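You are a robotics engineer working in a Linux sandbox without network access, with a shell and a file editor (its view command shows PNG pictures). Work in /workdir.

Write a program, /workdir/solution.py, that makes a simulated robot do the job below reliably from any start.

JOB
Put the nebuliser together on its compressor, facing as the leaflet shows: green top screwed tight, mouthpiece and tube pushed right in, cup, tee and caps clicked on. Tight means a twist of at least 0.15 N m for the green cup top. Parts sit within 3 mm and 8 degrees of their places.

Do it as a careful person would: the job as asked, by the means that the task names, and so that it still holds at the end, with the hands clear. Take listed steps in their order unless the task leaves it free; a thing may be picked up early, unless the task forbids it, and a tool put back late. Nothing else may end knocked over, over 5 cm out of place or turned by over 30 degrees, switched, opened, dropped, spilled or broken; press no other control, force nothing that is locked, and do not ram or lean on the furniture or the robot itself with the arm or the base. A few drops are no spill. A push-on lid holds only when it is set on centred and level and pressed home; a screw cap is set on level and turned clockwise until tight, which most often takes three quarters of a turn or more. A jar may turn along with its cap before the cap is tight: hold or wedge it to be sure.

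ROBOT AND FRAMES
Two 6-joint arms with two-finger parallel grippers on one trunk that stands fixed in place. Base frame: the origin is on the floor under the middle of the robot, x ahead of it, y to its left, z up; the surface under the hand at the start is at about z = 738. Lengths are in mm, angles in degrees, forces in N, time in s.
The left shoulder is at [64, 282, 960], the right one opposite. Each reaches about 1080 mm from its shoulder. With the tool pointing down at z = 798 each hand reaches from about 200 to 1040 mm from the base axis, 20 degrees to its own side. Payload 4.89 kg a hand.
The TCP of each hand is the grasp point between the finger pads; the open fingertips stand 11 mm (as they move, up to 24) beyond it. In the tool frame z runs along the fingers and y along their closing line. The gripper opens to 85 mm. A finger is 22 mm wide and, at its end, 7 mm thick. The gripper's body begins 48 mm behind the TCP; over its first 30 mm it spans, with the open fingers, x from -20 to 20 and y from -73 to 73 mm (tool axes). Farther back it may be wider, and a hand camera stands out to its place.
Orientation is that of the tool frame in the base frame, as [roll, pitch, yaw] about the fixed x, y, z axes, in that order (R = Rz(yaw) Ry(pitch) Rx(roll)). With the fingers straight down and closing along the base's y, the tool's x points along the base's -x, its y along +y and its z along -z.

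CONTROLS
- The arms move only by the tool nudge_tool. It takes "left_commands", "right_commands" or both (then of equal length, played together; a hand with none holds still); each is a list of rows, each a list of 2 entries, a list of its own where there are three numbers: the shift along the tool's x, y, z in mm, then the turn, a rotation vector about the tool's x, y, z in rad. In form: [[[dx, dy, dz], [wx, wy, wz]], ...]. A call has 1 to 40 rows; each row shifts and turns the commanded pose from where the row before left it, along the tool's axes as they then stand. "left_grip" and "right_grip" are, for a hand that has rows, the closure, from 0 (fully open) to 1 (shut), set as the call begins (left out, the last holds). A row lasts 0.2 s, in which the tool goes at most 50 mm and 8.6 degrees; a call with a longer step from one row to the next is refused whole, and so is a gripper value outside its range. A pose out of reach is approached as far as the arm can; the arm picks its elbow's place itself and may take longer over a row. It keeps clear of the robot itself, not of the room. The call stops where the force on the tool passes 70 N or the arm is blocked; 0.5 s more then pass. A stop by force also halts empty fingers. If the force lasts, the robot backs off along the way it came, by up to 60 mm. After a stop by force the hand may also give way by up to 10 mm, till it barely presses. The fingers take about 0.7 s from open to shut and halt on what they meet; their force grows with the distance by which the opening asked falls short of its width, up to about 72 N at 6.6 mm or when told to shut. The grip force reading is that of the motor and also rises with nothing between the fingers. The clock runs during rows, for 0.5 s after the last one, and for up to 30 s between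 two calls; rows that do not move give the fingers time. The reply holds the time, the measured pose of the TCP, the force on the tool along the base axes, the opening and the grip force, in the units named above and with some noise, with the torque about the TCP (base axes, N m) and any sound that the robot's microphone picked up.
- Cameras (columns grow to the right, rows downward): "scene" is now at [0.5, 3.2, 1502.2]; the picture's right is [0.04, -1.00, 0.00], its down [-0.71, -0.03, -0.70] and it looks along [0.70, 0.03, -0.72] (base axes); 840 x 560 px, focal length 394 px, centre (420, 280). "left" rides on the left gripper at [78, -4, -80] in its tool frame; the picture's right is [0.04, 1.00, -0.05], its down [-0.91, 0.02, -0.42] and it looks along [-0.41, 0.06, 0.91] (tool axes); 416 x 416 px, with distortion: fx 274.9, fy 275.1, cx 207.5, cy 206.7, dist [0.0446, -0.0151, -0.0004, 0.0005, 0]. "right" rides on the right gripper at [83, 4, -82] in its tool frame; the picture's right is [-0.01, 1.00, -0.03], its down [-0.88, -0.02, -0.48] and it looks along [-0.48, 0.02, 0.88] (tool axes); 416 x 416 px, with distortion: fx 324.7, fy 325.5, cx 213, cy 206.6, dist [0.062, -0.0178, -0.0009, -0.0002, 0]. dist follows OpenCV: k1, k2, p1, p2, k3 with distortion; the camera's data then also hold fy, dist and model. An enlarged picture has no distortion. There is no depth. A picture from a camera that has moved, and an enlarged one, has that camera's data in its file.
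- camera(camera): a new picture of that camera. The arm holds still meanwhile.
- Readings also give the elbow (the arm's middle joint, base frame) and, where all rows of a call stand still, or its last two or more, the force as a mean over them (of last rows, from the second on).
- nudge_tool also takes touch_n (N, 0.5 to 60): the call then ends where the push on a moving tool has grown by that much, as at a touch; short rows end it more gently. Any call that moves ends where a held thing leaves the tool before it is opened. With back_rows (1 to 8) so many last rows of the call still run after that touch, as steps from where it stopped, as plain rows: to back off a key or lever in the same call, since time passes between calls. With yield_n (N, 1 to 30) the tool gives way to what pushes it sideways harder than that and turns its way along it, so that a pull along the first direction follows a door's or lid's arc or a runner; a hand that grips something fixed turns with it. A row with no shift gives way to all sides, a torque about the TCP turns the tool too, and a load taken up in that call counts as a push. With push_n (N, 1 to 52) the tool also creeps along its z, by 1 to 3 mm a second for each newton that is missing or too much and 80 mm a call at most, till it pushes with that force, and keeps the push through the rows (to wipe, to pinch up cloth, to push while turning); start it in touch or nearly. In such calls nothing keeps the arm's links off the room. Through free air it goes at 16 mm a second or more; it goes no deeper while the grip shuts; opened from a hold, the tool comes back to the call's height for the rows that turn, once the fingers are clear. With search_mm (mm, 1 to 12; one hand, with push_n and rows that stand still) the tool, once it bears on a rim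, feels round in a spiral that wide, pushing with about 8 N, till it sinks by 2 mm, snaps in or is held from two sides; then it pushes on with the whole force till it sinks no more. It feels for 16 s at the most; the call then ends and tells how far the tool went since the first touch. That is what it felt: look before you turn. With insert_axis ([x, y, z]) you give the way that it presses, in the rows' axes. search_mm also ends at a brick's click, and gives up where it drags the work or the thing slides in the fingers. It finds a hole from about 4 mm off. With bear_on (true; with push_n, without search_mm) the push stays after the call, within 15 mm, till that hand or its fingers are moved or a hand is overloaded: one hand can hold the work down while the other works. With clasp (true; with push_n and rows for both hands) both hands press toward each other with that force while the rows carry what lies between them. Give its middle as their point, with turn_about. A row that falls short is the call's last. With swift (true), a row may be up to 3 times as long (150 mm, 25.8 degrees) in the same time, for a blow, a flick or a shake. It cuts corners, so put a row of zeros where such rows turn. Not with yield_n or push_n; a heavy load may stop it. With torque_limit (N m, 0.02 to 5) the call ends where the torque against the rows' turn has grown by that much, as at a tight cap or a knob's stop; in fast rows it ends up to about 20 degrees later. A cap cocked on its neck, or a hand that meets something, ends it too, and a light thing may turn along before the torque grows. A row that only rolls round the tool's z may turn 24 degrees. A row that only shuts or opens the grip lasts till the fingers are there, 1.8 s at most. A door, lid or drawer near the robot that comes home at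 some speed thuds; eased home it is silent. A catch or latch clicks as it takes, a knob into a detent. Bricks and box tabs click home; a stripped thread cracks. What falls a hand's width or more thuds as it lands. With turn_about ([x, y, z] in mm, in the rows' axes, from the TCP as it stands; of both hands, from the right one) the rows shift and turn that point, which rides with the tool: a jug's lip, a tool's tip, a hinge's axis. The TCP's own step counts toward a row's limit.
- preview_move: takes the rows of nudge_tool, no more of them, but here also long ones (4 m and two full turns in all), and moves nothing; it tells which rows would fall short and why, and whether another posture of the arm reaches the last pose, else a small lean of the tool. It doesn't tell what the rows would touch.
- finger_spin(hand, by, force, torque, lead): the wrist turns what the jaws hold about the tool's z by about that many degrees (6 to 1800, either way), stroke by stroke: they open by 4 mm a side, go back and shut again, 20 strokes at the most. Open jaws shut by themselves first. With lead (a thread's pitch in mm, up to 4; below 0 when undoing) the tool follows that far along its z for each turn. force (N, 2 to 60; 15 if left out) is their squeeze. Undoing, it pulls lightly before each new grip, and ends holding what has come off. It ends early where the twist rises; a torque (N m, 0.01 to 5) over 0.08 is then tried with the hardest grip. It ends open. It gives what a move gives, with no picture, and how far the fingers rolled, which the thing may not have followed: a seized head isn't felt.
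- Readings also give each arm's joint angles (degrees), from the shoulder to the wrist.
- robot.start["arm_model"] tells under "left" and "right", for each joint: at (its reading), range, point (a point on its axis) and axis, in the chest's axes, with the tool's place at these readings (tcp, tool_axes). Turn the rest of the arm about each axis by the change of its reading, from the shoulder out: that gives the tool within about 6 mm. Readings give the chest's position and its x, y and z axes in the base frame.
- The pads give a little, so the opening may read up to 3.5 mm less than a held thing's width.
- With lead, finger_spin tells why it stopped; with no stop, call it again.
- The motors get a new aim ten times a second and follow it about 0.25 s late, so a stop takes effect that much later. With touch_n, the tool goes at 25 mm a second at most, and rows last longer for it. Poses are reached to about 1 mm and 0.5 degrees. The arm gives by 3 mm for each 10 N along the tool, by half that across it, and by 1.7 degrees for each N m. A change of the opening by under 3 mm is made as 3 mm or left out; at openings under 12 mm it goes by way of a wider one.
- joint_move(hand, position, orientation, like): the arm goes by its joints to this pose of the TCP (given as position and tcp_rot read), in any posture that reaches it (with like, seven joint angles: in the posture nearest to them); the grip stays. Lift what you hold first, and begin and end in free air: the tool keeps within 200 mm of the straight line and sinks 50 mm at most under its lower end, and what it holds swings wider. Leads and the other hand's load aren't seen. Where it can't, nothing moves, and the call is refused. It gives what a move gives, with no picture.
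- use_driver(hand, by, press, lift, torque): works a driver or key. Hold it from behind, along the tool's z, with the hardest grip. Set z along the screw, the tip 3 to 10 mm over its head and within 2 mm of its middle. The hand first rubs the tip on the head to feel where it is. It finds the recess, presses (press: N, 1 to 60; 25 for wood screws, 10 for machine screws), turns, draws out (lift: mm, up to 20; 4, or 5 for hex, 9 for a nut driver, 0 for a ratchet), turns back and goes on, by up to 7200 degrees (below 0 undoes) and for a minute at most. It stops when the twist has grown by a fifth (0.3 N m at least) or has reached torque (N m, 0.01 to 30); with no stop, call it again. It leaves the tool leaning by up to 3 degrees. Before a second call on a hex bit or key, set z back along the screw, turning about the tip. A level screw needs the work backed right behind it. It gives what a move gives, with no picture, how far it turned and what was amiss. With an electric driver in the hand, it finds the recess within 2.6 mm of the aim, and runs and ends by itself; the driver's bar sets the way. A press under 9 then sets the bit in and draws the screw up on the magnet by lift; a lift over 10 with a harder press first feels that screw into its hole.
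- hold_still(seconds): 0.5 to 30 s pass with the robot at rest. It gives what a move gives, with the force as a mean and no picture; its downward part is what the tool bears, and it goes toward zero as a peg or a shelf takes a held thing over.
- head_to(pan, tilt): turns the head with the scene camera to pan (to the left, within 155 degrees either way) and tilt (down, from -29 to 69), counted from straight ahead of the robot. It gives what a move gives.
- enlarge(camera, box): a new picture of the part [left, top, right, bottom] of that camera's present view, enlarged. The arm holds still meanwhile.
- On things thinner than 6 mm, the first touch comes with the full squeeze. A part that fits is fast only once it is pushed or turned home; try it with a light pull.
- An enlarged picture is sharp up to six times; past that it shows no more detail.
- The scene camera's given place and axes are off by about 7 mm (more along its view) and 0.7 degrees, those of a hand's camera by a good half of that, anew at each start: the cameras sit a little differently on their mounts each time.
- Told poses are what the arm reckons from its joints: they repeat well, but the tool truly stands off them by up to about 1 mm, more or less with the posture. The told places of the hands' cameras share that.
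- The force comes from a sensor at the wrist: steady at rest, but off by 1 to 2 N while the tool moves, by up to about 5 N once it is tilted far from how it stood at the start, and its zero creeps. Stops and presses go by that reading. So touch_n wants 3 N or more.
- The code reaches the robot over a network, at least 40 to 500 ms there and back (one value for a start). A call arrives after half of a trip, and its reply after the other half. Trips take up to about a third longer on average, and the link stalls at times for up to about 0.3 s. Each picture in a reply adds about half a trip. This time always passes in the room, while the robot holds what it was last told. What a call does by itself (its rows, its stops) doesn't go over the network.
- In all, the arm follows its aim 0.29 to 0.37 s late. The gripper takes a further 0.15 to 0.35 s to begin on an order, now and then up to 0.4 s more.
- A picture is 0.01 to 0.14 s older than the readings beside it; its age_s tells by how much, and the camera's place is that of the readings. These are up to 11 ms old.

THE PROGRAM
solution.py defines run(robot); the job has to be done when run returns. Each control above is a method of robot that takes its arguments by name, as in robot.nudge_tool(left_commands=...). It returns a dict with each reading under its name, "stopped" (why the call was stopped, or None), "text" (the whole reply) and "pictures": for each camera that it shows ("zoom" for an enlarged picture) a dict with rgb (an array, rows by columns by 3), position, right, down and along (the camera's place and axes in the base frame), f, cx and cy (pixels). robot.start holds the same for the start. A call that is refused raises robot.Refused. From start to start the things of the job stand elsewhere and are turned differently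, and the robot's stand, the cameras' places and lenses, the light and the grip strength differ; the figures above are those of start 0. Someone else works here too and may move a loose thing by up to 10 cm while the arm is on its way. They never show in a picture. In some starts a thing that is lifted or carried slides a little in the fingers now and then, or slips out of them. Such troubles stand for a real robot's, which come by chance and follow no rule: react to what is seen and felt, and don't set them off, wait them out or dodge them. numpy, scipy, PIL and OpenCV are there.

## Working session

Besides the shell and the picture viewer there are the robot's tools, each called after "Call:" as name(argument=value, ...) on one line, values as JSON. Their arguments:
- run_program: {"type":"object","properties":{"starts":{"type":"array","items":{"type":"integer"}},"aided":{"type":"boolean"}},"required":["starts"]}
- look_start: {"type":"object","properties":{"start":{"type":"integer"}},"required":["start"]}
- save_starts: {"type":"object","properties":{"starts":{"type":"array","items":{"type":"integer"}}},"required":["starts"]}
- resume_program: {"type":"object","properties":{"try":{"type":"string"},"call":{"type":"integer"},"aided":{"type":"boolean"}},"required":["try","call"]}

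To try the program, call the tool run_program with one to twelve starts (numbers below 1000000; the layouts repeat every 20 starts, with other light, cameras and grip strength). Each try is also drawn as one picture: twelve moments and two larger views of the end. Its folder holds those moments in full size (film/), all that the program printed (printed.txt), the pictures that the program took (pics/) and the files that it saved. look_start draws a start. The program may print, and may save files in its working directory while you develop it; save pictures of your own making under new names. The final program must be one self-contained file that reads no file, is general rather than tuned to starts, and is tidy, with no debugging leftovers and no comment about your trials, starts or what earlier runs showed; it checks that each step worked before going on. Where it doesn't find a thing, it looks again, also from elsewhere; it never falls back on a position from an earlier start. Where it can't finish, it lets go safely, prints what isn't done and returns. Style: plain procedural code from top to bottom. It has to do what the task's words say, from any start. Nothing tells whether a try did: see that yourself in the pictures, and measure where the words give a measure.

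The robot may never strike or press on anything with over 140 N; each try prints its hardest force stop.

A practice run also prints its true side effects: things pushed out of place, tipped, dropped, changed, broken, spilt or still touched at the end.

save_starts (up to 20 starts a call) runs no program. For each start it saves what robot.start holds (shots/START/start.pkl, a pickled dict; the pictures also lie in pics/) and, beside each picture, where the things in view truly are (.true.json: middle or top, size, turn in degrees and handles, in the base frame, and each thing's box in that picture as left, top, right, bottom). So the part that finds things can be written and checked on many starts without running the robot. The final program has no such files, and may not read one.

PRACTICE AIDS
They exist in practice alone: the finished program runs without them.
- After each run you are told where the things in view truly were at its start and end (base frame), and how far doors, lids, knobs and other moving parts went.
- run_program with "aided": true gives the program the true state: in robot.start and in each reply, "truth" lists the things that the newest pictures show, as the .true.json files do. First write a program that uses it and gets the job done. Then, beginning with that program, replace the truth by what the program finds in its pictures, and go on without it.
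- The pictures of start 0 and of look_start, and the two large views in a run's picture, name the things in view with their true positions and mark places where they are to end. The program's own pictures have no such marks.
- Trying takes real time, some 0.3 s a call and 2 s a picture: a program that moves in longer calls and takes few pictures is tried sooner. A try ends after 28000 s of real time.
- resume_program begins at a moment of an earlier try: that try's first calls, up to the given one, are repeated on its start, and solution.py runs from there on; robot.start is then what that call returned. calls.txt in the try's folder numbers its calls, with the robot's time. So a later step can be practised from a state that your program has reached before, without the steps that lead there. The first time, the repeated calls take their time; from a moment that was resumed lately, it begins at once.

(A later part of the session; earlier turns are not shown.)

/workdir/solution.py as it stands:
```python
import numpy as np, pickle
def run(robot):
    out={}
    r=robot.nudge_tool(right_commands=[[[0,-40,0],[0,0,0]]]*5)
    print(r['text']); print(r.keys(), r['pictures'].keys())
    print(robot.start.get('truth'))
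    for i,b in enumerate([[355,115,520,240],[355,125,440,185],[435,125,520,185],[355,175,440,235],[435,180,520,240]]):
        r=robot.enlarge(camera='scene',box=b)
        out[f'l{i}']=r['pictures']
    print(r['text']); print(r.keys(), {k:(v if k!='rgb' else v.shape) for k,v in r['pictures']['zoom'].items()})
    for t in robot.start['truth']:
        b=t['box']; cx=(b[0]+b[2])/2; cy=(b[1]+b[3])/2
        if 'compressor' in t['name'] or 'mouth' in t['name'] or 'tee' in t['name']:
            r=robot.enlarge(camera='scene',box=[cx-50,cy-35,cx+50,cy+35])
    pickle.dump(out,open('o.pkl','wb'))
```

```bash
cd /workdir; ls -R runs/002_start0; head -c 1500 runs/002_start0/printed.txt; cat runs/002_start0/calls.txt
```

```text
runs/002_start0:
calls.txt
film
film.png
pics
printed.txt
solution.py

runs/002_start0/film:
00_0s.png
01_0s.png
02_0s.png
03_0s.png
04_0s.png
05_0s.png
06_2s.png
07_2s.png
08_2s.png
09_2s.png
10_2s.png
11_2s.png

runs/002_start0/pics:
000_left.json
000_left.png
000_right.json
000_right.png
000_scene.json
000_scene.png
002_zoom.json
002_zoom.png
003_zoom.json
003_zoom.png
004_zoom.json
004_zoom.png
005_zoom.json
005_zoom.png
006_zoom.json
006_zoom.png
time_s: 1.7
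left_position: [542.2, 298.2, 1071.9]
left_tcp_rot: [-179.9, 0.0, -180.0]
left_wrist_force: [-0.1, 0.0, -0.1]
left_wrist_torque: [0.0, -0.01, 0.0]
left_finger_gap: 85.2
left_finger_force: 0.0
left_joint angles: [-1.5, -0.9, 0.0, 101.3, 100.4, 89.9, -1.5]
left_elbow: [54.2, 413.0, 1384.8]
right_position: [532.8, -374.4, 1052.2]
right_tcp_rot: [179.8, 0.0, -180.0]
right_wrist_force: [0.5, 0.4, -0.6]
right_wrist_torque: [-0.07, 0.11, -0.02]
right_finger_gap: 85.2
right_finger_force: 0.1
right_joint angles: [-11.0, -3.5, 0.0, 106.8, 103.2, 89.8, -10.9]
right_elbow: [36.0, -408.0, 1383.9]
right joints allow a turn about the tool's z of: [180.0, -160.0]
chest position: [0.1, 0.1, 960.0]
chest axes: [[1.0, -0.0001, 0.0], [0.0001, 1.0, 0.0], [0.0, 0.0, 1.0]]
head pan, tilt: [2.2, 45.7]
dict_keys(['stopped', 'text', 'time_s', 'left_position', 'left_tcp_rot', 'left_wrist_force', 'left_wrist_torque', 'left_finger_gap', 'left_finger_force', 'left_joint angles', 'left_elbow', 'right_position', 'right_tcp_rot', 'right_wrist_force', 'right_wrist_torque', 'right_finger_gap', 'right_finger_force', 'right_joint angles', 'right_elbow', "right joints allow a turn about the tool's z of", 'chest position', 'chest axes', 'head pan, tilt', 'truth', 'pictures']) dict_keys([])
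[{'name': 'nebuliser compressor', 'centre': [735.0, -4.0, 781.0], 'size': [175.0, 140.0, 86.0], 'yaw': -109.0, 'tilt': 0, 'foot_top_z': [738.0, 824.0]}, {'name': 'felt filter', 'centre': [886.0, 236.0, 747.0], 'size'1 1.7 s nudge_tool
2 1.8 s enlarge
3 1.9 s enlarge
4 2.0 s enlarge
5 2.2 s enlarge
6 2.3 s enlarge
```

```bash
cd /workdir; cat > mont.py <<'E'
import sys
from PIL import Image
import numpy as np
def mont(out, files, cols=2, h=None):
    ims=[Image.open(f).convert('RGB') if isinstance(f,str) else Image.fromarray(f).convert('RGB') for f in files]
    if h: ims=[i.resize((int(i.width*h/i.height),h),Image.LANCZOS) for i in ims]
    W=max(i.width for i in ims); H=max(i.height for i in ims)
    rows=(len(ims)+cols-1)//cols
    M=Image.new('RGB',(W*cols,H*rows))
    for k,i in enumerate(ims): M.paste(i,((k%cols)*W,(k//cols)*H))
    M.save(out)
if __name__=='__main__':
    mont(sys.argv[1],sys.argv[4:],int(sys.argv[2]),int(sys.argv[3]))
E
python3 mont.py /tmp/a.png 2 560 runs/002_start0/pics/00[3-6]_zoom.png
```

```text
(no output)
```

View /tmp/a.png

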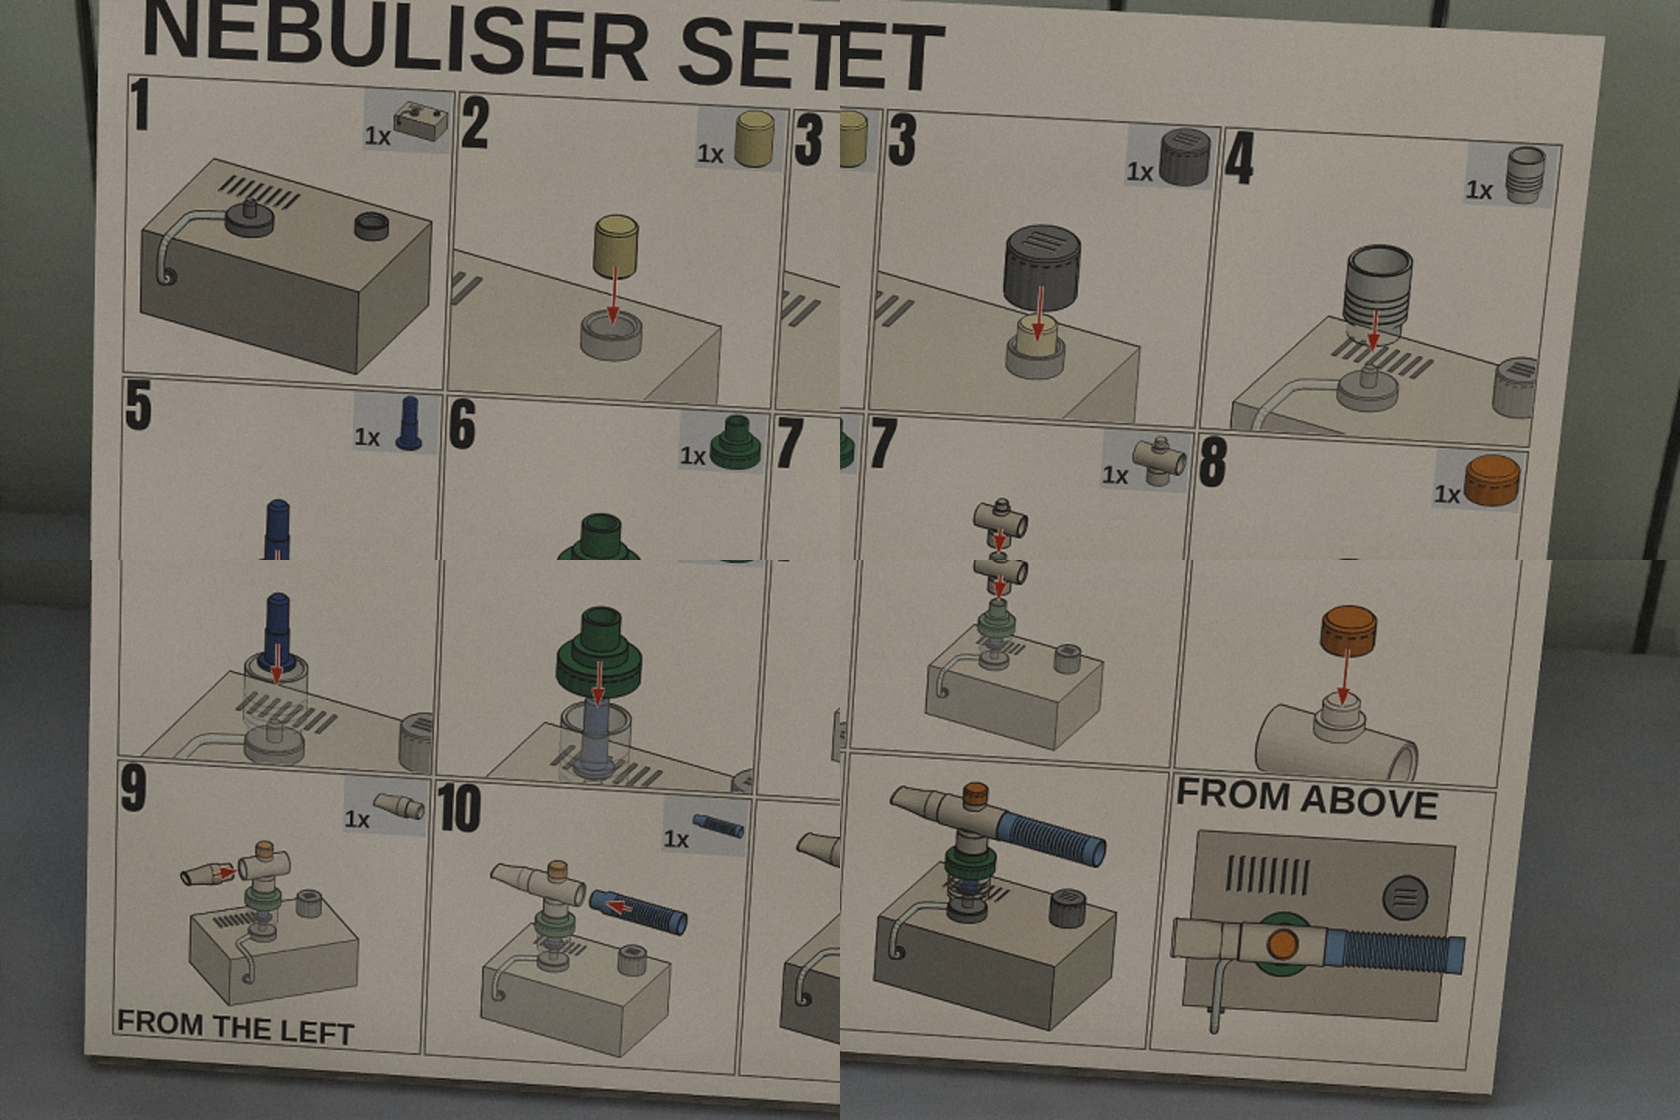

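View /workdir/runs/002_start0/film.png

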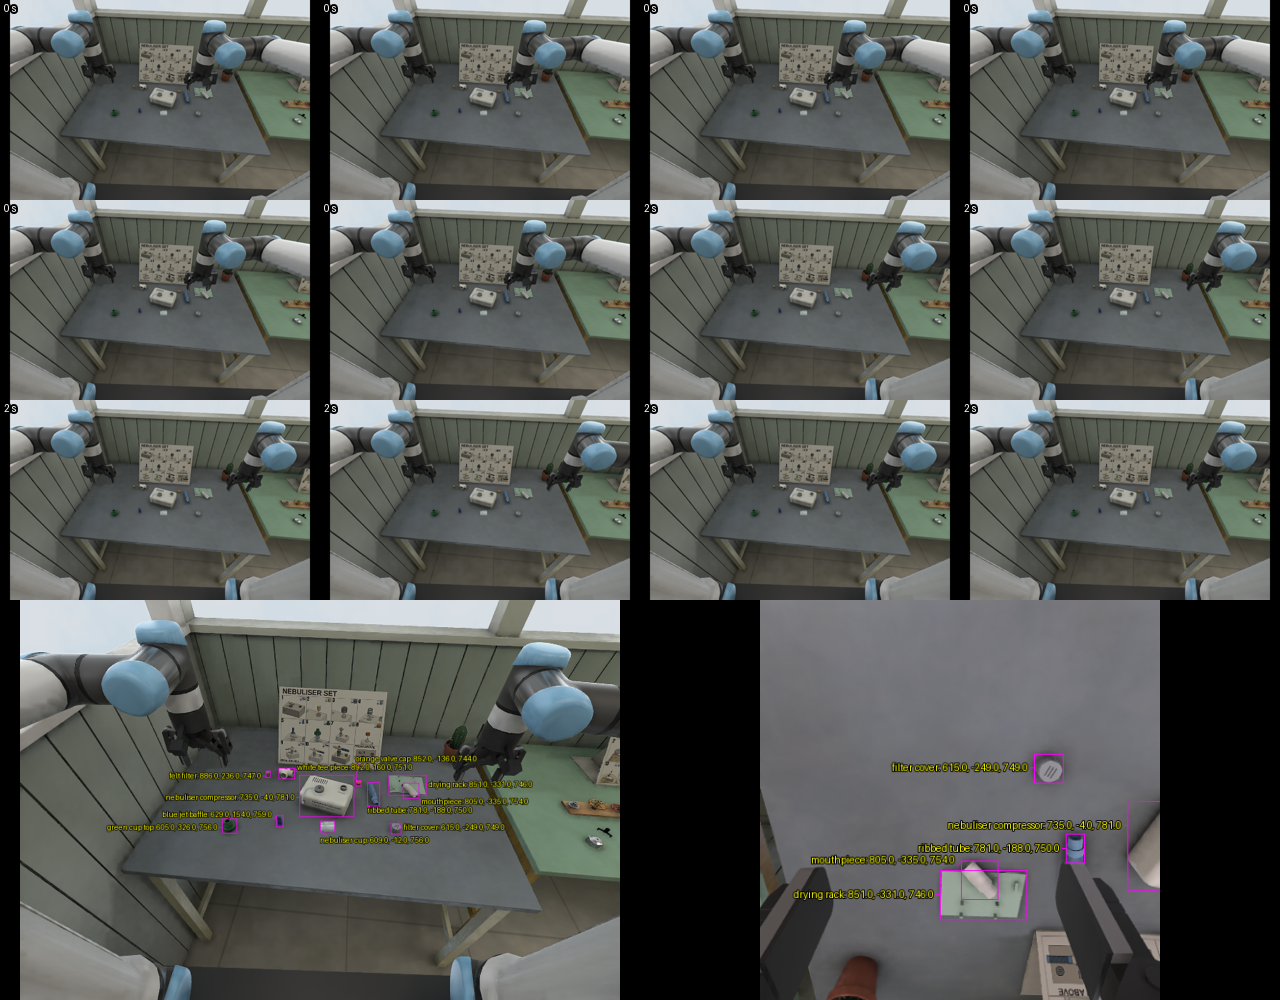

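```bash
cd /workdir; mkdir -p dev
cat > dev/lib0.py <<'E'
import numpy as np, pickle, cv2, time
from scipy.spatial.transform import Rotation as Rot
S={}
def unit(v):
    v=np.asarray(v,float); return v/np.linalg.norm(v)
def rotv(w): return Rot.from_rotvec(w).as_matrix()
def logr(R): return Rot.from_matrix(R).as_rotvec()
def call(name,**k):
    r=getattr(S['robot'],name)(**k)
    if 'left_position' in r: S['r']=r
    if 'truth' in r:
        for t in r['truth']: S['truth'][t['name']]=t
    return r
def init(robot):
    S['robot']=robot; S['r']=robot.start; S['truth']={t['name']:t for t in robot.start.get('truth',[])}; S['log']=[]
    S['cam']={}
    for h in('left','right'):
        p=robot.start.get('pictures',{}).get(h) or call('camera',camera=h)['pictures'][h]
        P,R=pose(h)
        S['cam'][h]=dict(p=R.T@(p['position']-P),R=R.T@np.array([p['right'],p['down'],p['along']]).T,f=p['f'],cx=p['cx'],cy=p['cy'])
def pose(h):
    r=S['r']; return np.array(r[h+'_position']),Rot.from_euler('xyz',r[h+'_tcp_rot'],degrees=True).as_matrix()
def rows_to(P,R,P1,R1,step=45,ang=8):
    w=logr(R.T@R1); n=int(max(1,np.ceil(np.linalg.norm(P1-P)/step),np.ceil(np.degrees(np.linalg.norm(w))/ang)))
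    return [[((R@rotv(w*i/n)).T@(P1-P)/n).tolist(),(w/n).tolist()] for i in range(n)]
def move(h,P1,R1=None,step=45,ang=8,**k):
    P,R=pose(h); R1=R if R1 is None else R1
    rows=rows_to(P,R,np.asarray(P1,float),R1,step,ang)
    for i in range(0,len(rows),40):
        r=call('nudge_tool',**{h+'_commands':rows[i:i+40]},**k)
        if r['stopped']: print('stopped',r['stopped']); break
    return r
def down(yaw=0,pitch=0):
    return rotv([0,0,np.radians(yaw)])@rotv([0,-np.radians(pitch),0])@np.diag([-1.,1,-1])
def view(h,X,R,d):
    c=S['cam'][h]
    return np.asarray(X)-R@c['R'][:,2]*d-R@c['p']
def zoom(h,X,size,tag=''):
    P,R=pose(h); c=S['cam'][h]
    q=c['R'].T@(R.T@(np.asarray(X)-P)-c['p'])
    u,v=c['cx']+c['f']*q[0]/q[2],c['cy']+c['f']*q[1]/q[2]; a=c['f']*size/2/q[2]
    r=call('enlarge',camera=h,box=[float(u-a),float(v-a),float(u+a),float(v+a)])
    p=dict(r['pictures']['zoom']); p.update(hand=h,P=P,R=R,tag=tag,box=[u-a,v-a,u+a,v+a],truth=dict(S['truth'])); S['log'].append(p)
    return p
def save(): pickle.dump(S['log'],open('log.pkl','wb'))
E
cat > dev/e1.py <<'E'
def run(robot):
    init(robot)
    park={'left':[450,450,1100],'right':[450,-450,1100]}
    for h in park: move(h,park[h],down())
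    for name,t in list(S['truth'].items()):
        X=np.array(t['centre']); h='left' if X[1]>0 else 'right'
        big=max(t['size'])
        if 'leaf' in name: continue
        for yaw,pitch in((0,-25),(0,25),(0,52)):
            R=down(yaw,pitch); d=200 if big<130 else 330
            if pitch>40 and X[0]>700: d=330
            Pv=view(h,X,R,d)
            if Pv[2]<X[2]+45: Pv[2]=X[2]+45
            P,_=pose(h)
            move(h,[Pv[0],Pv[1],max(Pv[2],950)],R)
            r=move(h,Pv,R)
            print(name,np.round(pose(h)[0]-Pv,1),np.round(np.degrees(logr(R.T@pose(h)[1])),2),r[h+'_joint angles'])
            try: zoom(h,X,big*1.35,name)
            except robot.Refused as e: print(e)
            move(h,[Pv[0],Pv[1],max(Pv[2],950)],R)
        move(h,park[h],down())
    save()
E
cat dev/lib0.py dev/e1.py > solution.py
```

```text
(no output)
```

Call:
run_program(starts=[1], aided=true)

```text
start 1: the program ran to its end; ended at 223 s after 145 calls; force stops 0; side effects: none; picture: runs/003_start1/film.png
truly, at the start (base frame, mm): nebuliser compressor middle [636.0, -14.0, 795.0], turned -98.0 degrees; felt filter middle [474.0, -253.0, 760.0], turned 64.0 degrees; blue jet baffle middle [434.0, 100.0, 772.0], turned -17.0 degrees; mouthpiece middle [486.0, -133.0, 762.0], turned 138.0 degrees; ribbed tube middle [591.0, -374.0, 763.0], turned -34.0 degrees; filter cover middle [638.0, -148.0, 762.0], turned 89.0 degrees; nebuliser cup middle [752.0, 131.0, 769.0], turned 1.0 degrees; green cup top middle [439.0, 295.0, 769.0], turned -26.0 degrees; white tee piece middle [648.0, 196.0, 779.0], turned -62.0 degrees; orange valve cap middle [561.0, 225.0, 756.0], turned 163.0 degrees; drying rack middle [689.0, -263.0, 758.0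], turned 102.0 degrees
truly, at the end (base frame, mm): nebuliser compressor middle [636.0, -14.0, 795.0], turned -98.0 degrees; felt filter middle [474.0, -253.0, 760.0], turned 64.0 degrees; blue jet baffle middle [434.0, 100.0, 772.0], turned -17.0 degrees; mouthpiece middle [486.0, -133.0, 762.0], turned 138.0 degrees; ribbed tube middle [591.0, -374.0, 763.0], turned -34.0 degrees; filter cover middle [638.0, -148.0, 762.0], turned 89.0 degrees; nebuliser cup middle [752.0, 131.0, 769.0], turned 1.0 degrees; green cup top middle [439.0, 295.0, 769.0], turned -26.0 degrees; white tee piece middle [648.0, 196.0, 779.0], turned -62.0 degrees; orange valve cap middle [561.0, 225.0, 756.0], turned 163.0 degrees
ue jet baffle [-0.1 -0.2  0.8] [0.37 0.   0.27] [18.9, 25.1, 0.0, 100.2, 101.6, 81.8, 16.9]
blue jet baffle [-1.  -0.1  0.4] [-0.1  0.   0. ] [34.4, 10.3, 0.0, 138.8, 170.0, 103.9, 31.8]
blue jet baffle [ 0.6 -0.1 -0.9] [-0.18 -0.3  -0.06] [48.0, 36.0, 0.0, 146.3, 223.1, 126.1, 34.3]
mouthpiece [-0.2 -0.2  0.7] [0.02 0.1  0.18] [14.5, 28.1, 0.0, 96.8, 100.5, 84.0, 13.3]
mouthpiece [-0.7 -0.1 -0.3] [-0.08  0.   -0.18] [25.8, 13.9, 0.0, 139.3, 176.1, 100.6, 23.5]
mouthpiece [-0.2  0.4  0.3] [0.08 0.1  0.06] [36.6, 41.6, 0.0, 146.8, 234.1, 118.0, 24.7]
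ribbed tube [-0.3 -0.8 -0.4] [-0.03  0.1   0.27] [-8.1, 32.5, 0.0, 89.3, 96.9, 93.4, -7.0]
ribbed tube [-0.5  0.4 -0.3] [ 0.1  0.4 -0. ] [-14.0, 13.1, 0.0, 140.7, 177.7, 84.3, -12.8]
ribbed tube [0.2 1.2 1. ] [-0.44 -0.2   0.12] [-21.5, 47.3, 0.0, 154.9, 252.3, 72.8, -13.5]
filter cover [-0.1 -0.5  0.6] [-0.04  0.    0.09] [10.4, 44.2, 0.0, 68.9, 88.4, 85.6, 9.6]
filter cover [-0.   0.3 -0.2] [ 0.22  0.5  -0.18] [16.6, 24.6, 0.0, 121.2, 169.4, 97.0, 15.0]
filter cover [-0.5 -0.2 -0.1] [-0.08 -0.1  -0.06] [21.8, 42.3, 0.0, 132.6, 224.8, 106.9, 13.7]
nebuliser cup [1.2 0.  1.2] [0.06 0.3  0.09] [10.3, 67.2, 0.0, 23.9, 66.2, 85.5, 9.2]
nebuliser cup [-0.3 -0.8 -0.6] [-0.07 -0.1  -0.36] [15.3, 34.2, 0.0, 101.1, 159.6, 96.5, 14.3]
nebuliser cup [-0.4 -0.2 -0.4] [-0.2  0.1  0. ] [24.9, 34.2, 0.0, 132.8, 216.1, 109.5, 16.0]
green cup top [-0.   0.  -0.2] [0.06 0.1  0.09] [-1.1, 17.2, 0.0, 112.2, 104.4, 90.4, -1.1]
green cup top [-0.5  0.2 -0.5] [-0.16  0.2   0.09] [-2.3, -4.5, 0.0, 158.1, 178.5, 89.2, -2.2]
green cup top [ 20.7   0.3 121.7] [-0.06 15.3   0.17] [-3.2, -30.4, 0.0, 158.8, 165.0, 88.2, -2.7]
white tee piece [ 0.6 -0.1  0.5] [ 0.07  0.   -0.36] [6.9, 44.0, 0.0, 66.7, 85.9, 87.0, 6.6]
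white tee piece [ 0.1  0.2 -0.8] [0.23 0.   0.27] [10.9, 21.3, 0.0, 122.0, 168.0, 94.4, 9.6]
white tee piece [ 0.1  0.2 -0.1] [-0.14 -0.2   0.12] [14.8, 37.6, 0.0, 135.6, 224.4, 101.8, 9.1]
orange valve cap [ 0.5  0.9 -0.2] [0.26 0.1  0.09] [5.1, 33.9, 0.0, 88.4, 97.3, 87.6, 4.6]
orange valve cap [-0.  -0.4  0.2] [-0.13 -0.    0.36] [9.4, 15.9, 0.0, 137.1, 177.7, 94.1, 8.1]
orange valve cap [-0.2 -0.1 -0.8] [-0.18 -0.3   0.24] [13.7, 43.9, 0.0, 148.4, 243.7, 101.0, 8.3]
drying rack [-0.3 -0.9  0.2] [ 0.2 -0.1  0. ] [1.3, 40.8, 0.0, 55.7, 71.5, 89.6, 1.2]
drying rack [-0.7 -0.1 -0.4] [ 0.1  0.2 -0. ] [2.7, 3.8, 0.0, 134.0, 162.7, 91.2, 2.4]
drying rack [-0.1 -0.5  0.1] [-0.1 -0.1 -0. ] [4.0, 41.4, 0.0, 153.6, 247.0, 93.0, 2.5]
```

```bash
cd /workdir; python3 -c "
import pickle
from mont import mont
L=pickle.load(open('runs/003_start1/log.pkl','rb'))
print([(p['tag'],p['rgb'].shape,round(p['f'])) for p in L][:4])
mont('/tmp/a.png',[p['rgb'] for p in L[:18]],6,330)
mont('/tmp/b.png',[p['rgb'] for p in L[18:30]],6,330)
"
```

```text
[('nebuliser compressor', (416, 416, 3), 560), ('nebuliser compressor', (416, 416, 3), 559), ('nebuliser compressor', (416, 416, 3), 559), ('felt filter', (416, 416, 3), 3089)]
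```

View /tmp/a.png

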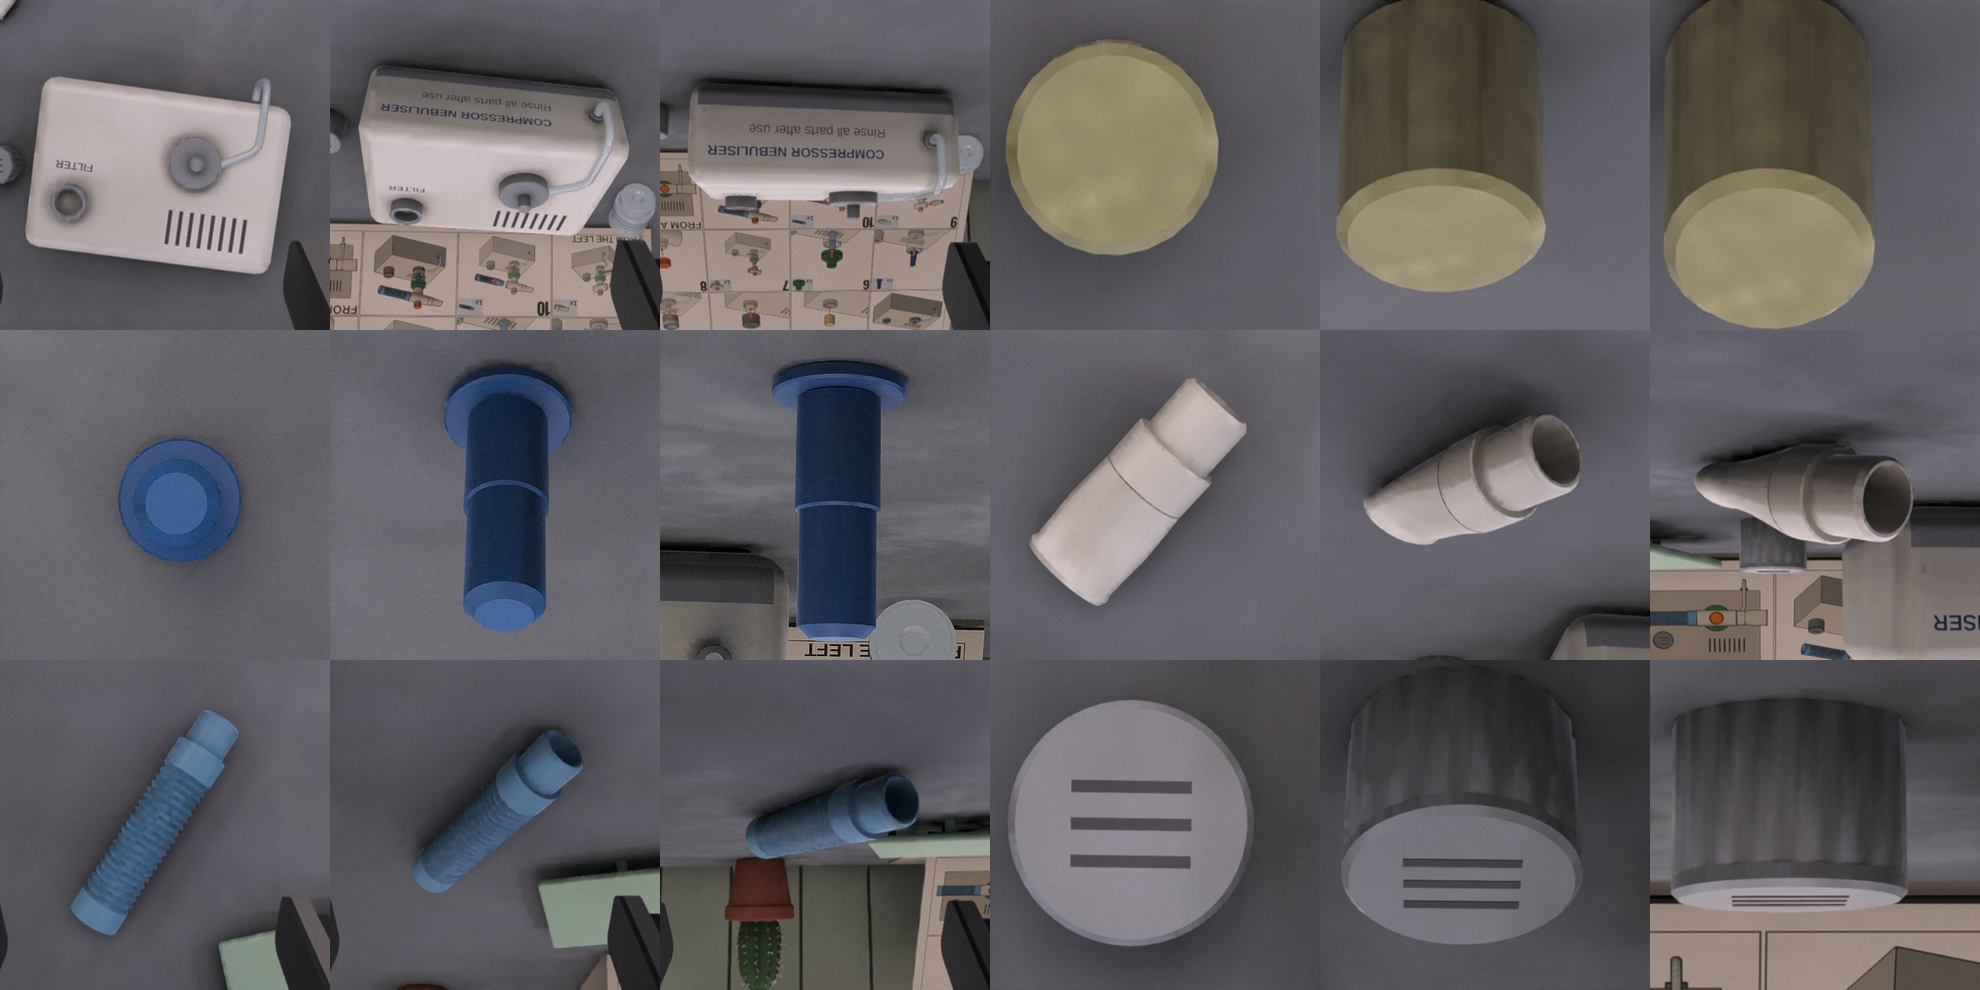

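View /tmp/b.png

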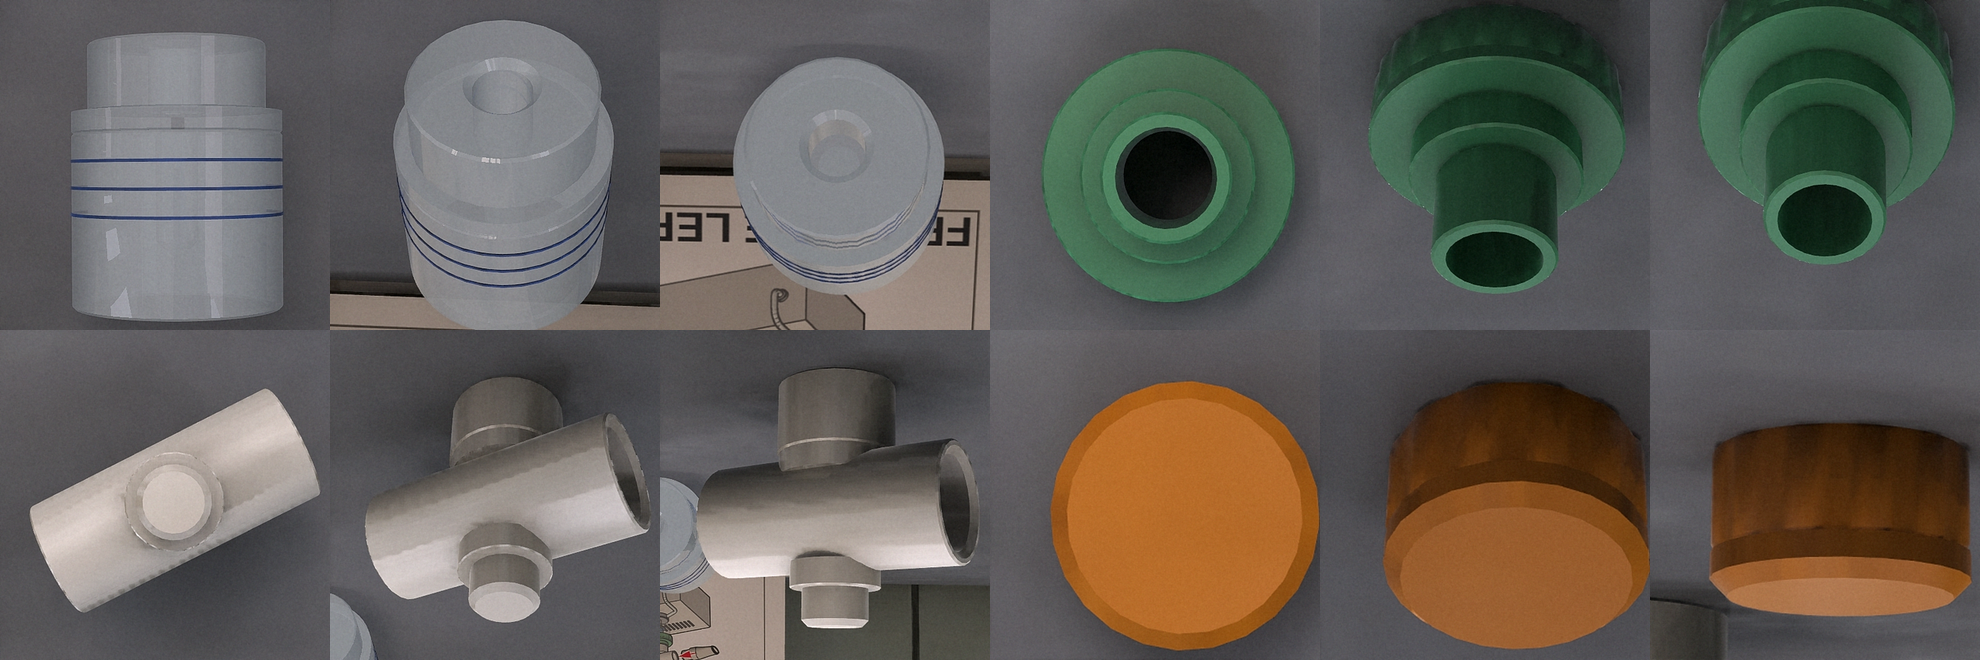

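```bash
cd /workdir; cat > dev/e2.py <<'E'
def run(robot):
    init(robot)
    h='right'
    P0,R0=pose(h)
    def rep(t):
        P,R=pose(h); print(t,np.round(P-P0,1),np.round(np.degrees(logr(R@R0.T)),2),S['r']['time_s'])
    Z=[[0,0,0],[0,0,0]]
    call('nudge_tool',right_commands=[[[-40,0,0],[0,0,0]]]*2); rep('x80')
    for i in range(3): call('nudge_tool',right_commands=[Z]); rep('zero')
    call('hold_still',seconds=2); rep('hold')
    for i in range(5): call('nudge_tool',right_commands=[[[0,0.3,0],[0,0,0]]]); rep('y+.3')
    for i in range(5): call('nudge_tool',right_commands=[[[0,-0.3,0],[0,0,0]]]); rep('y-.3')
    for i in range(3):
        call('nudge_tool',right_commands=[[[40,0,0],[0,0,0]]]*2); rep('back')
        call('nudge_tool',right_commands=[[[-40,0,0],[0,0,0]]]*2); rep('x80')
    for g in(.1,.3,.5,.7,.8,.9,1,.5,0):
        r=call('nudge_tool',right_commands=[Z],right_grip=g); print(g,r['right_finger_gap'],r['right_finger_force'],r['time_s'])
    print(robot.preview_move(right_commands=[[[0,900,0],[0,0,0]]])['text'])
    park={'left':[450,450,1100],'right':[450,-450,1100]}
    for h in park: move(h,park[h],down())
    for name,t in list(S['truth'].items()):
        if 'leaf' in name or 'rack' in name: continue
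        X=np.array(t['centre'])
        big=max(t['size'])
        for h in (park if big>150 else ['left' if X[1]>0 else 'right']):
            if big>150: X[2]=t['foot_top_z'][1]-15
            views=[(0,-25),(-80,-10),(-80,20),(0,20),(80,20),(80,-10)] if X[0]<750 else [(0,0),(-60,15),(0,30),(60,15)]
            for yaw,pitch in views:
                R=down(yaw+(-20 if h=='left' else 20),pitch); d=220 if big<130 else 260
                if X[1]>330 and yaw<0: R=down(-40,0)
                Pv=view(h,X,R,d)
                P,_=pose(h)
                move(h,[Pv[0],Pv[1],max(Pv[2],930)],R)
                r=move(h,Pv,R)
                try: zoom(h,X,big*1.15+14,name)
                except robot.Refused as e: print(e)
                move(h,[Pv[0],Pv[1],max(Pv[2],930)],R)
            move(h,park[h],down())
    save()
E
cat dev/lib0.py dev/e2.py > solution.py
```

```text
(no output)
```

Call:
run_program(starts=[2], aided=true)

```text
start 2: the program ran to its end; ended at 354 s after 284 calls; force stops 0; side effects: none; picture: runs/004_start2/film.png
truly, at the start (base frame, mm): nebuliser compressor middle [647.0, -8.0, 791.0], turned 143.0 degrees; felt filter middle [587.0, -193.0, 754.0], turned -42.0 degrees; blue jet baffle middle [506.0, 406.0, 767.0], turned -29.0 degrees; mouthpiece middle [708.0, -248.0, 762.0], turned -95.0 degrees; ribbed tube middle [860.0, -153.0, 757.0], turned 153.0 degrees; filter cover middle [879.0, 35.0, 756.0], turned -10.0 degrees; nebuliser cup middle [527.0, 139.0, 769.0], turned -82.0 degrees; green cup top middle [541.0, 256.0, 763.0], turned 28.0 degrees; white tee piece middle [661.0, 212.0, 758.0], turned -58.0 degrees; orange valve cap middle [859.0, 242.0, 749.0], turned -177.0 degrees; drying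 rack middle [736.0, -282.0, 751.0], turned -95.0 degrees
truly, at the end (base frame, mm): nebuliser compressor middle [647.0, -8.0, 791.0], turned 143.0 degrees; felt filter middle [587.0, -193.0, 754.0], turned -42.0 degrees; blue jet baffle middle [506.0, 406.0, 767.0], turned -29.0 degrees; mouthpiece middle [708.0, -248.0, 762.0], turned -95.0 degrees; ribbed tube middle [860.0, -153.0, 757.0], turned 153.0 degrees; filter cover middle [879.0, 35.0, 756.0], turned -10.0 degrees; nebuliser cup middle [527.0, 139.0, 769.0], turned -82.0 degrees; green cup top middle [541.0, 256.0, 763.0], turned 28.0 degrees; white tee piece middle [661.0, 212.0, 758.0], turned -58.0 degrees; orange valve cap middle [859.0, 242.0, 749.0], turned -177.0 degrees
x80 [79.7 -0.1 -0.1] [0.  0.1 0. ] 1.2
zero [79.6 -0.3 -0.4] [0. 0. 0.] 2.1
zero [79.6 -0.3 -0.4] [-0.  -0.1  0. ] 3.0
zero [79.6 -0.3 -0.4] [0. 0. 0.] 4.0
hold [79.6 -0.3 -0.4] [0. 0. 0.] 6.5
y+.3 [79.6 -0.3 -0.4] [0. 0. 0.] 7.4
y+.3 [79.4  0.7 -0.4] [-0.  -0.1  0. ] 8.4
y+.3 [79.4  0.7 -0.5] [0. 0. 0.] 9.3
y+.3 [79.4  0.7 -0.5] [-0.  -0.1  0. ] 10.2
y+.3 [80.1  1.7 -0.3] [0. 0. 0.] 11.2
y-.3 [80.1  1.6 -0.3] [-0.  -0.1  0. ] 12.1
y-.3 [80.1  1.6 -0.3] [0. 0. 0.] 13.0
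y-.3 [80.   0.6 -0.3] [0. 0. 0.] 14.0
y-.3 [80.   0.6 -0.3] [-0.  -0.1  0. ] 14.9
y-.3 [79.9  0.6 -0.3] [-0.  -0.1  0. ] 15.8
back [ 0.2 -0.1 -0.3] [-0.  -0.2  0. ] 16.9
x80 [79.5  0.4 -0.2] [-0.   0.1  0. ] 18.1
back [-0.3 -0.4  0.2] [-0.  -0.1  0. ] 19.4
x80 [80.2  0.5  0.1] [0.  0.1 0. ] 20.5
back [ 0.1 -0.4 -0.1] [-0.  -0.2  0. ] 21.6
x80 [79.4  0.7  0.1] [-0.   0.1  0. ] 22.8
0.1 77.2 0.0 24.1
0.3 59.1 0.5 25.6
0.5 42.2 0.2 27.0
0.7 25.1 0.1 28.3
0.8 17.2 0.1 29.6
0.9 8.2 0.0 31.0
1 0.0 69.3 32.5
0.5 42.2 0.1 34.0
0 85.1 0.2 35.6
right hand would fall short: row 1 (row 1: joint 3 at its end (1 is at the shoulder); short by 525.0 mm and 0.0 degrees; no clear posture reaches the last pose from here)
```

```bash
cd /workdir
python3 -c "
import pickle
from mont import mont
L=pickle.load(open('runs/004_start2/log.pkl','rb'))
print([(i,p['tag']) for i,p in enumerate(L) if i==0 or L[i-1]['tag']!=p['tag']])
sel=[]
for n,k in (('compressor',[0,2,10]),('mouth',[0,2,3]),('tube',[0,1,3]),('r cup',[0,1,3]),('tee',[0,1,2,3,4,5])):
    q=[p for p in L if n in p['tag']]; sel+=[q[i]['rgb'] for i in k]
mont('/tmp/a.png',sel,6,300)
"
```

```text
[(0, 'nebuliser compressor'), (12, 'felt filter'), (18, 'blue jet baffle'), (24, 'mouthpiece'), (30, 'ribbed tube'), (34, 'filter cover'), (38, 'nebuliser cup'), (44, 'green cup top'), (50, 'white tee piece'), (56, 'orange valve cap')]
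```

View /tmp/a.png

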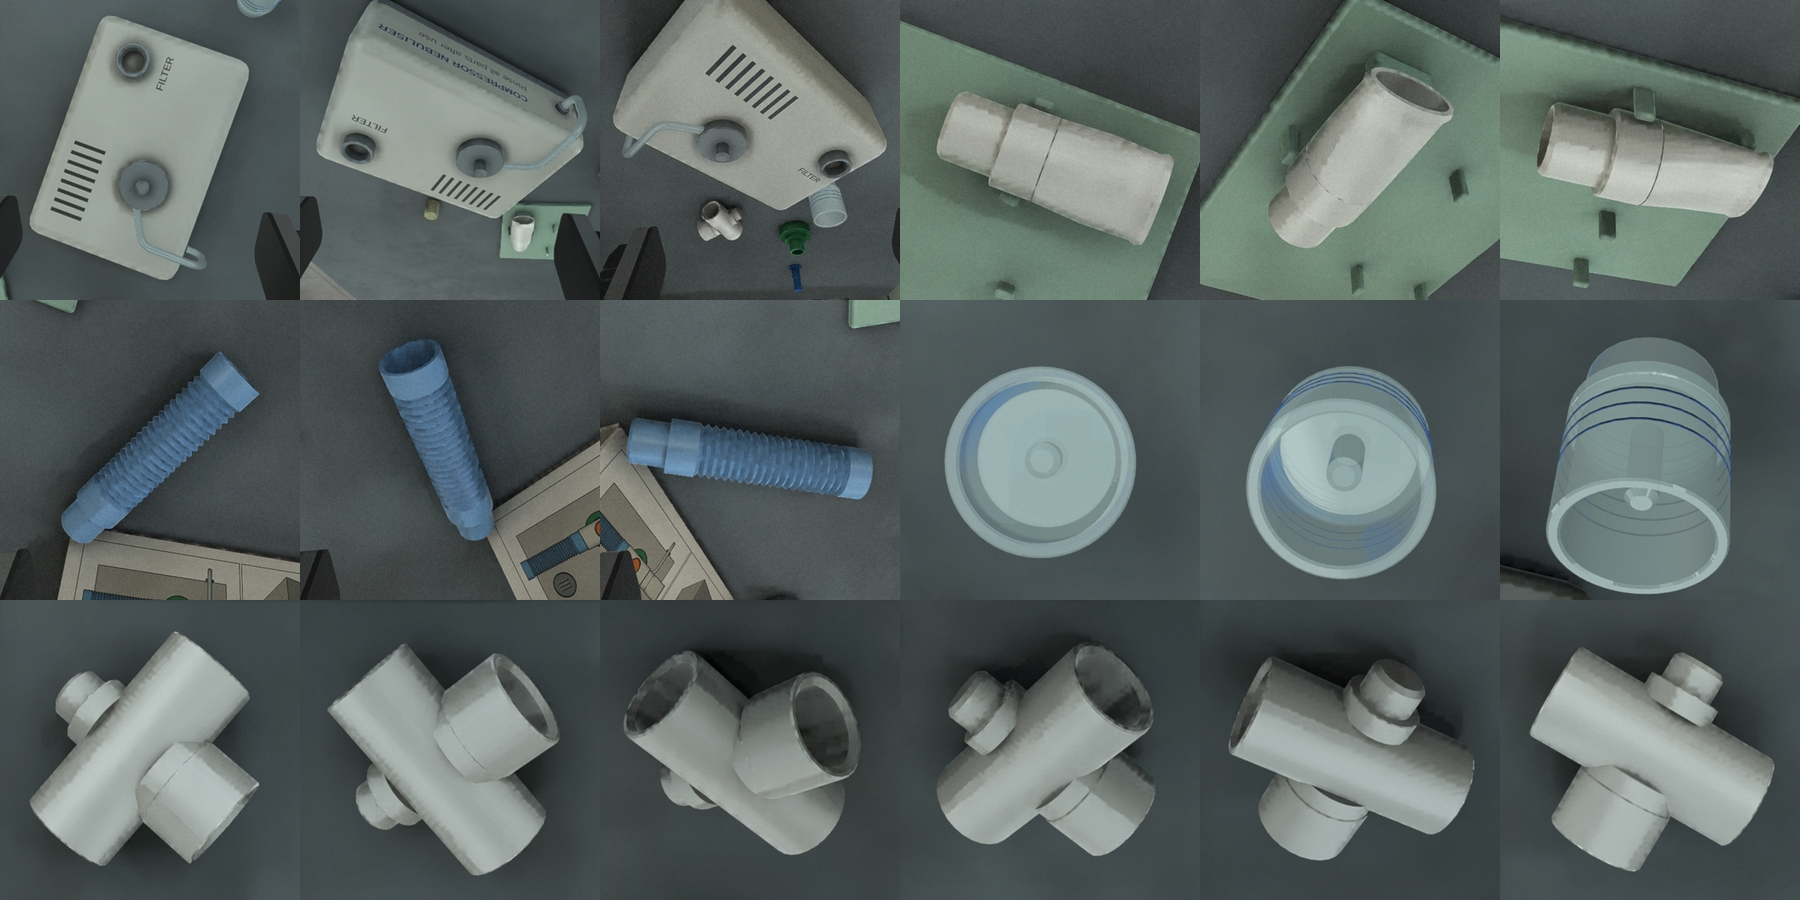

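```bash
cd /workdir; cat > /tmp/o.py <<'E'
import pickle, numpy as np, cv2
from PIL import Image
L=pickle.load(open('runs/004_start2/log.pkl','rb'))
p=L[0]; s=200/180
a=np.radians(143); R=np.array([[np.cos(a),-np.sin(a),0],[np.sin(a),np.cos(a),0],[0,0,1]])
k=4
xs,ys=np.meshgrid(np.arange(-100,100,1/k),np.arange(80,-80,-1/k))
X=np.stack([xs,ys,0*xs+70],-1)*s@R.T+[647,-8,742]
q=(X-p['position'])@np.array([p['right'],p['down'],p['along']]).T
im=cv2.remap(p['rgb'],(p['cx']+p['f']*q[...,0]/q[...,2]).astype('f4'),(p['cy']+p['f']*q[...,1]/q[...,2]).astype('f4'),cv2.INTER_CUBIC)
for x in range(-100,100,20): cv2.line(im,((x+100)*k,0),((x+100)*k,640),(255,0,0),1); cv2.putText(im,str(x),((x+100)*k,12),0,.4,(255,255,0))
for y in range(-80,80,20): cv2.line(im,(0,(80-y)*k),(800,(80-y)*k),(255,0,0),1); cv2.putText(im,str(y),(0,(80-y)*k),0,.4,(255,255,0))
Image.fromarray(im).save('/tmp/a.png')
E
python3 /tmp/o.py
```

```text
(no output)
```

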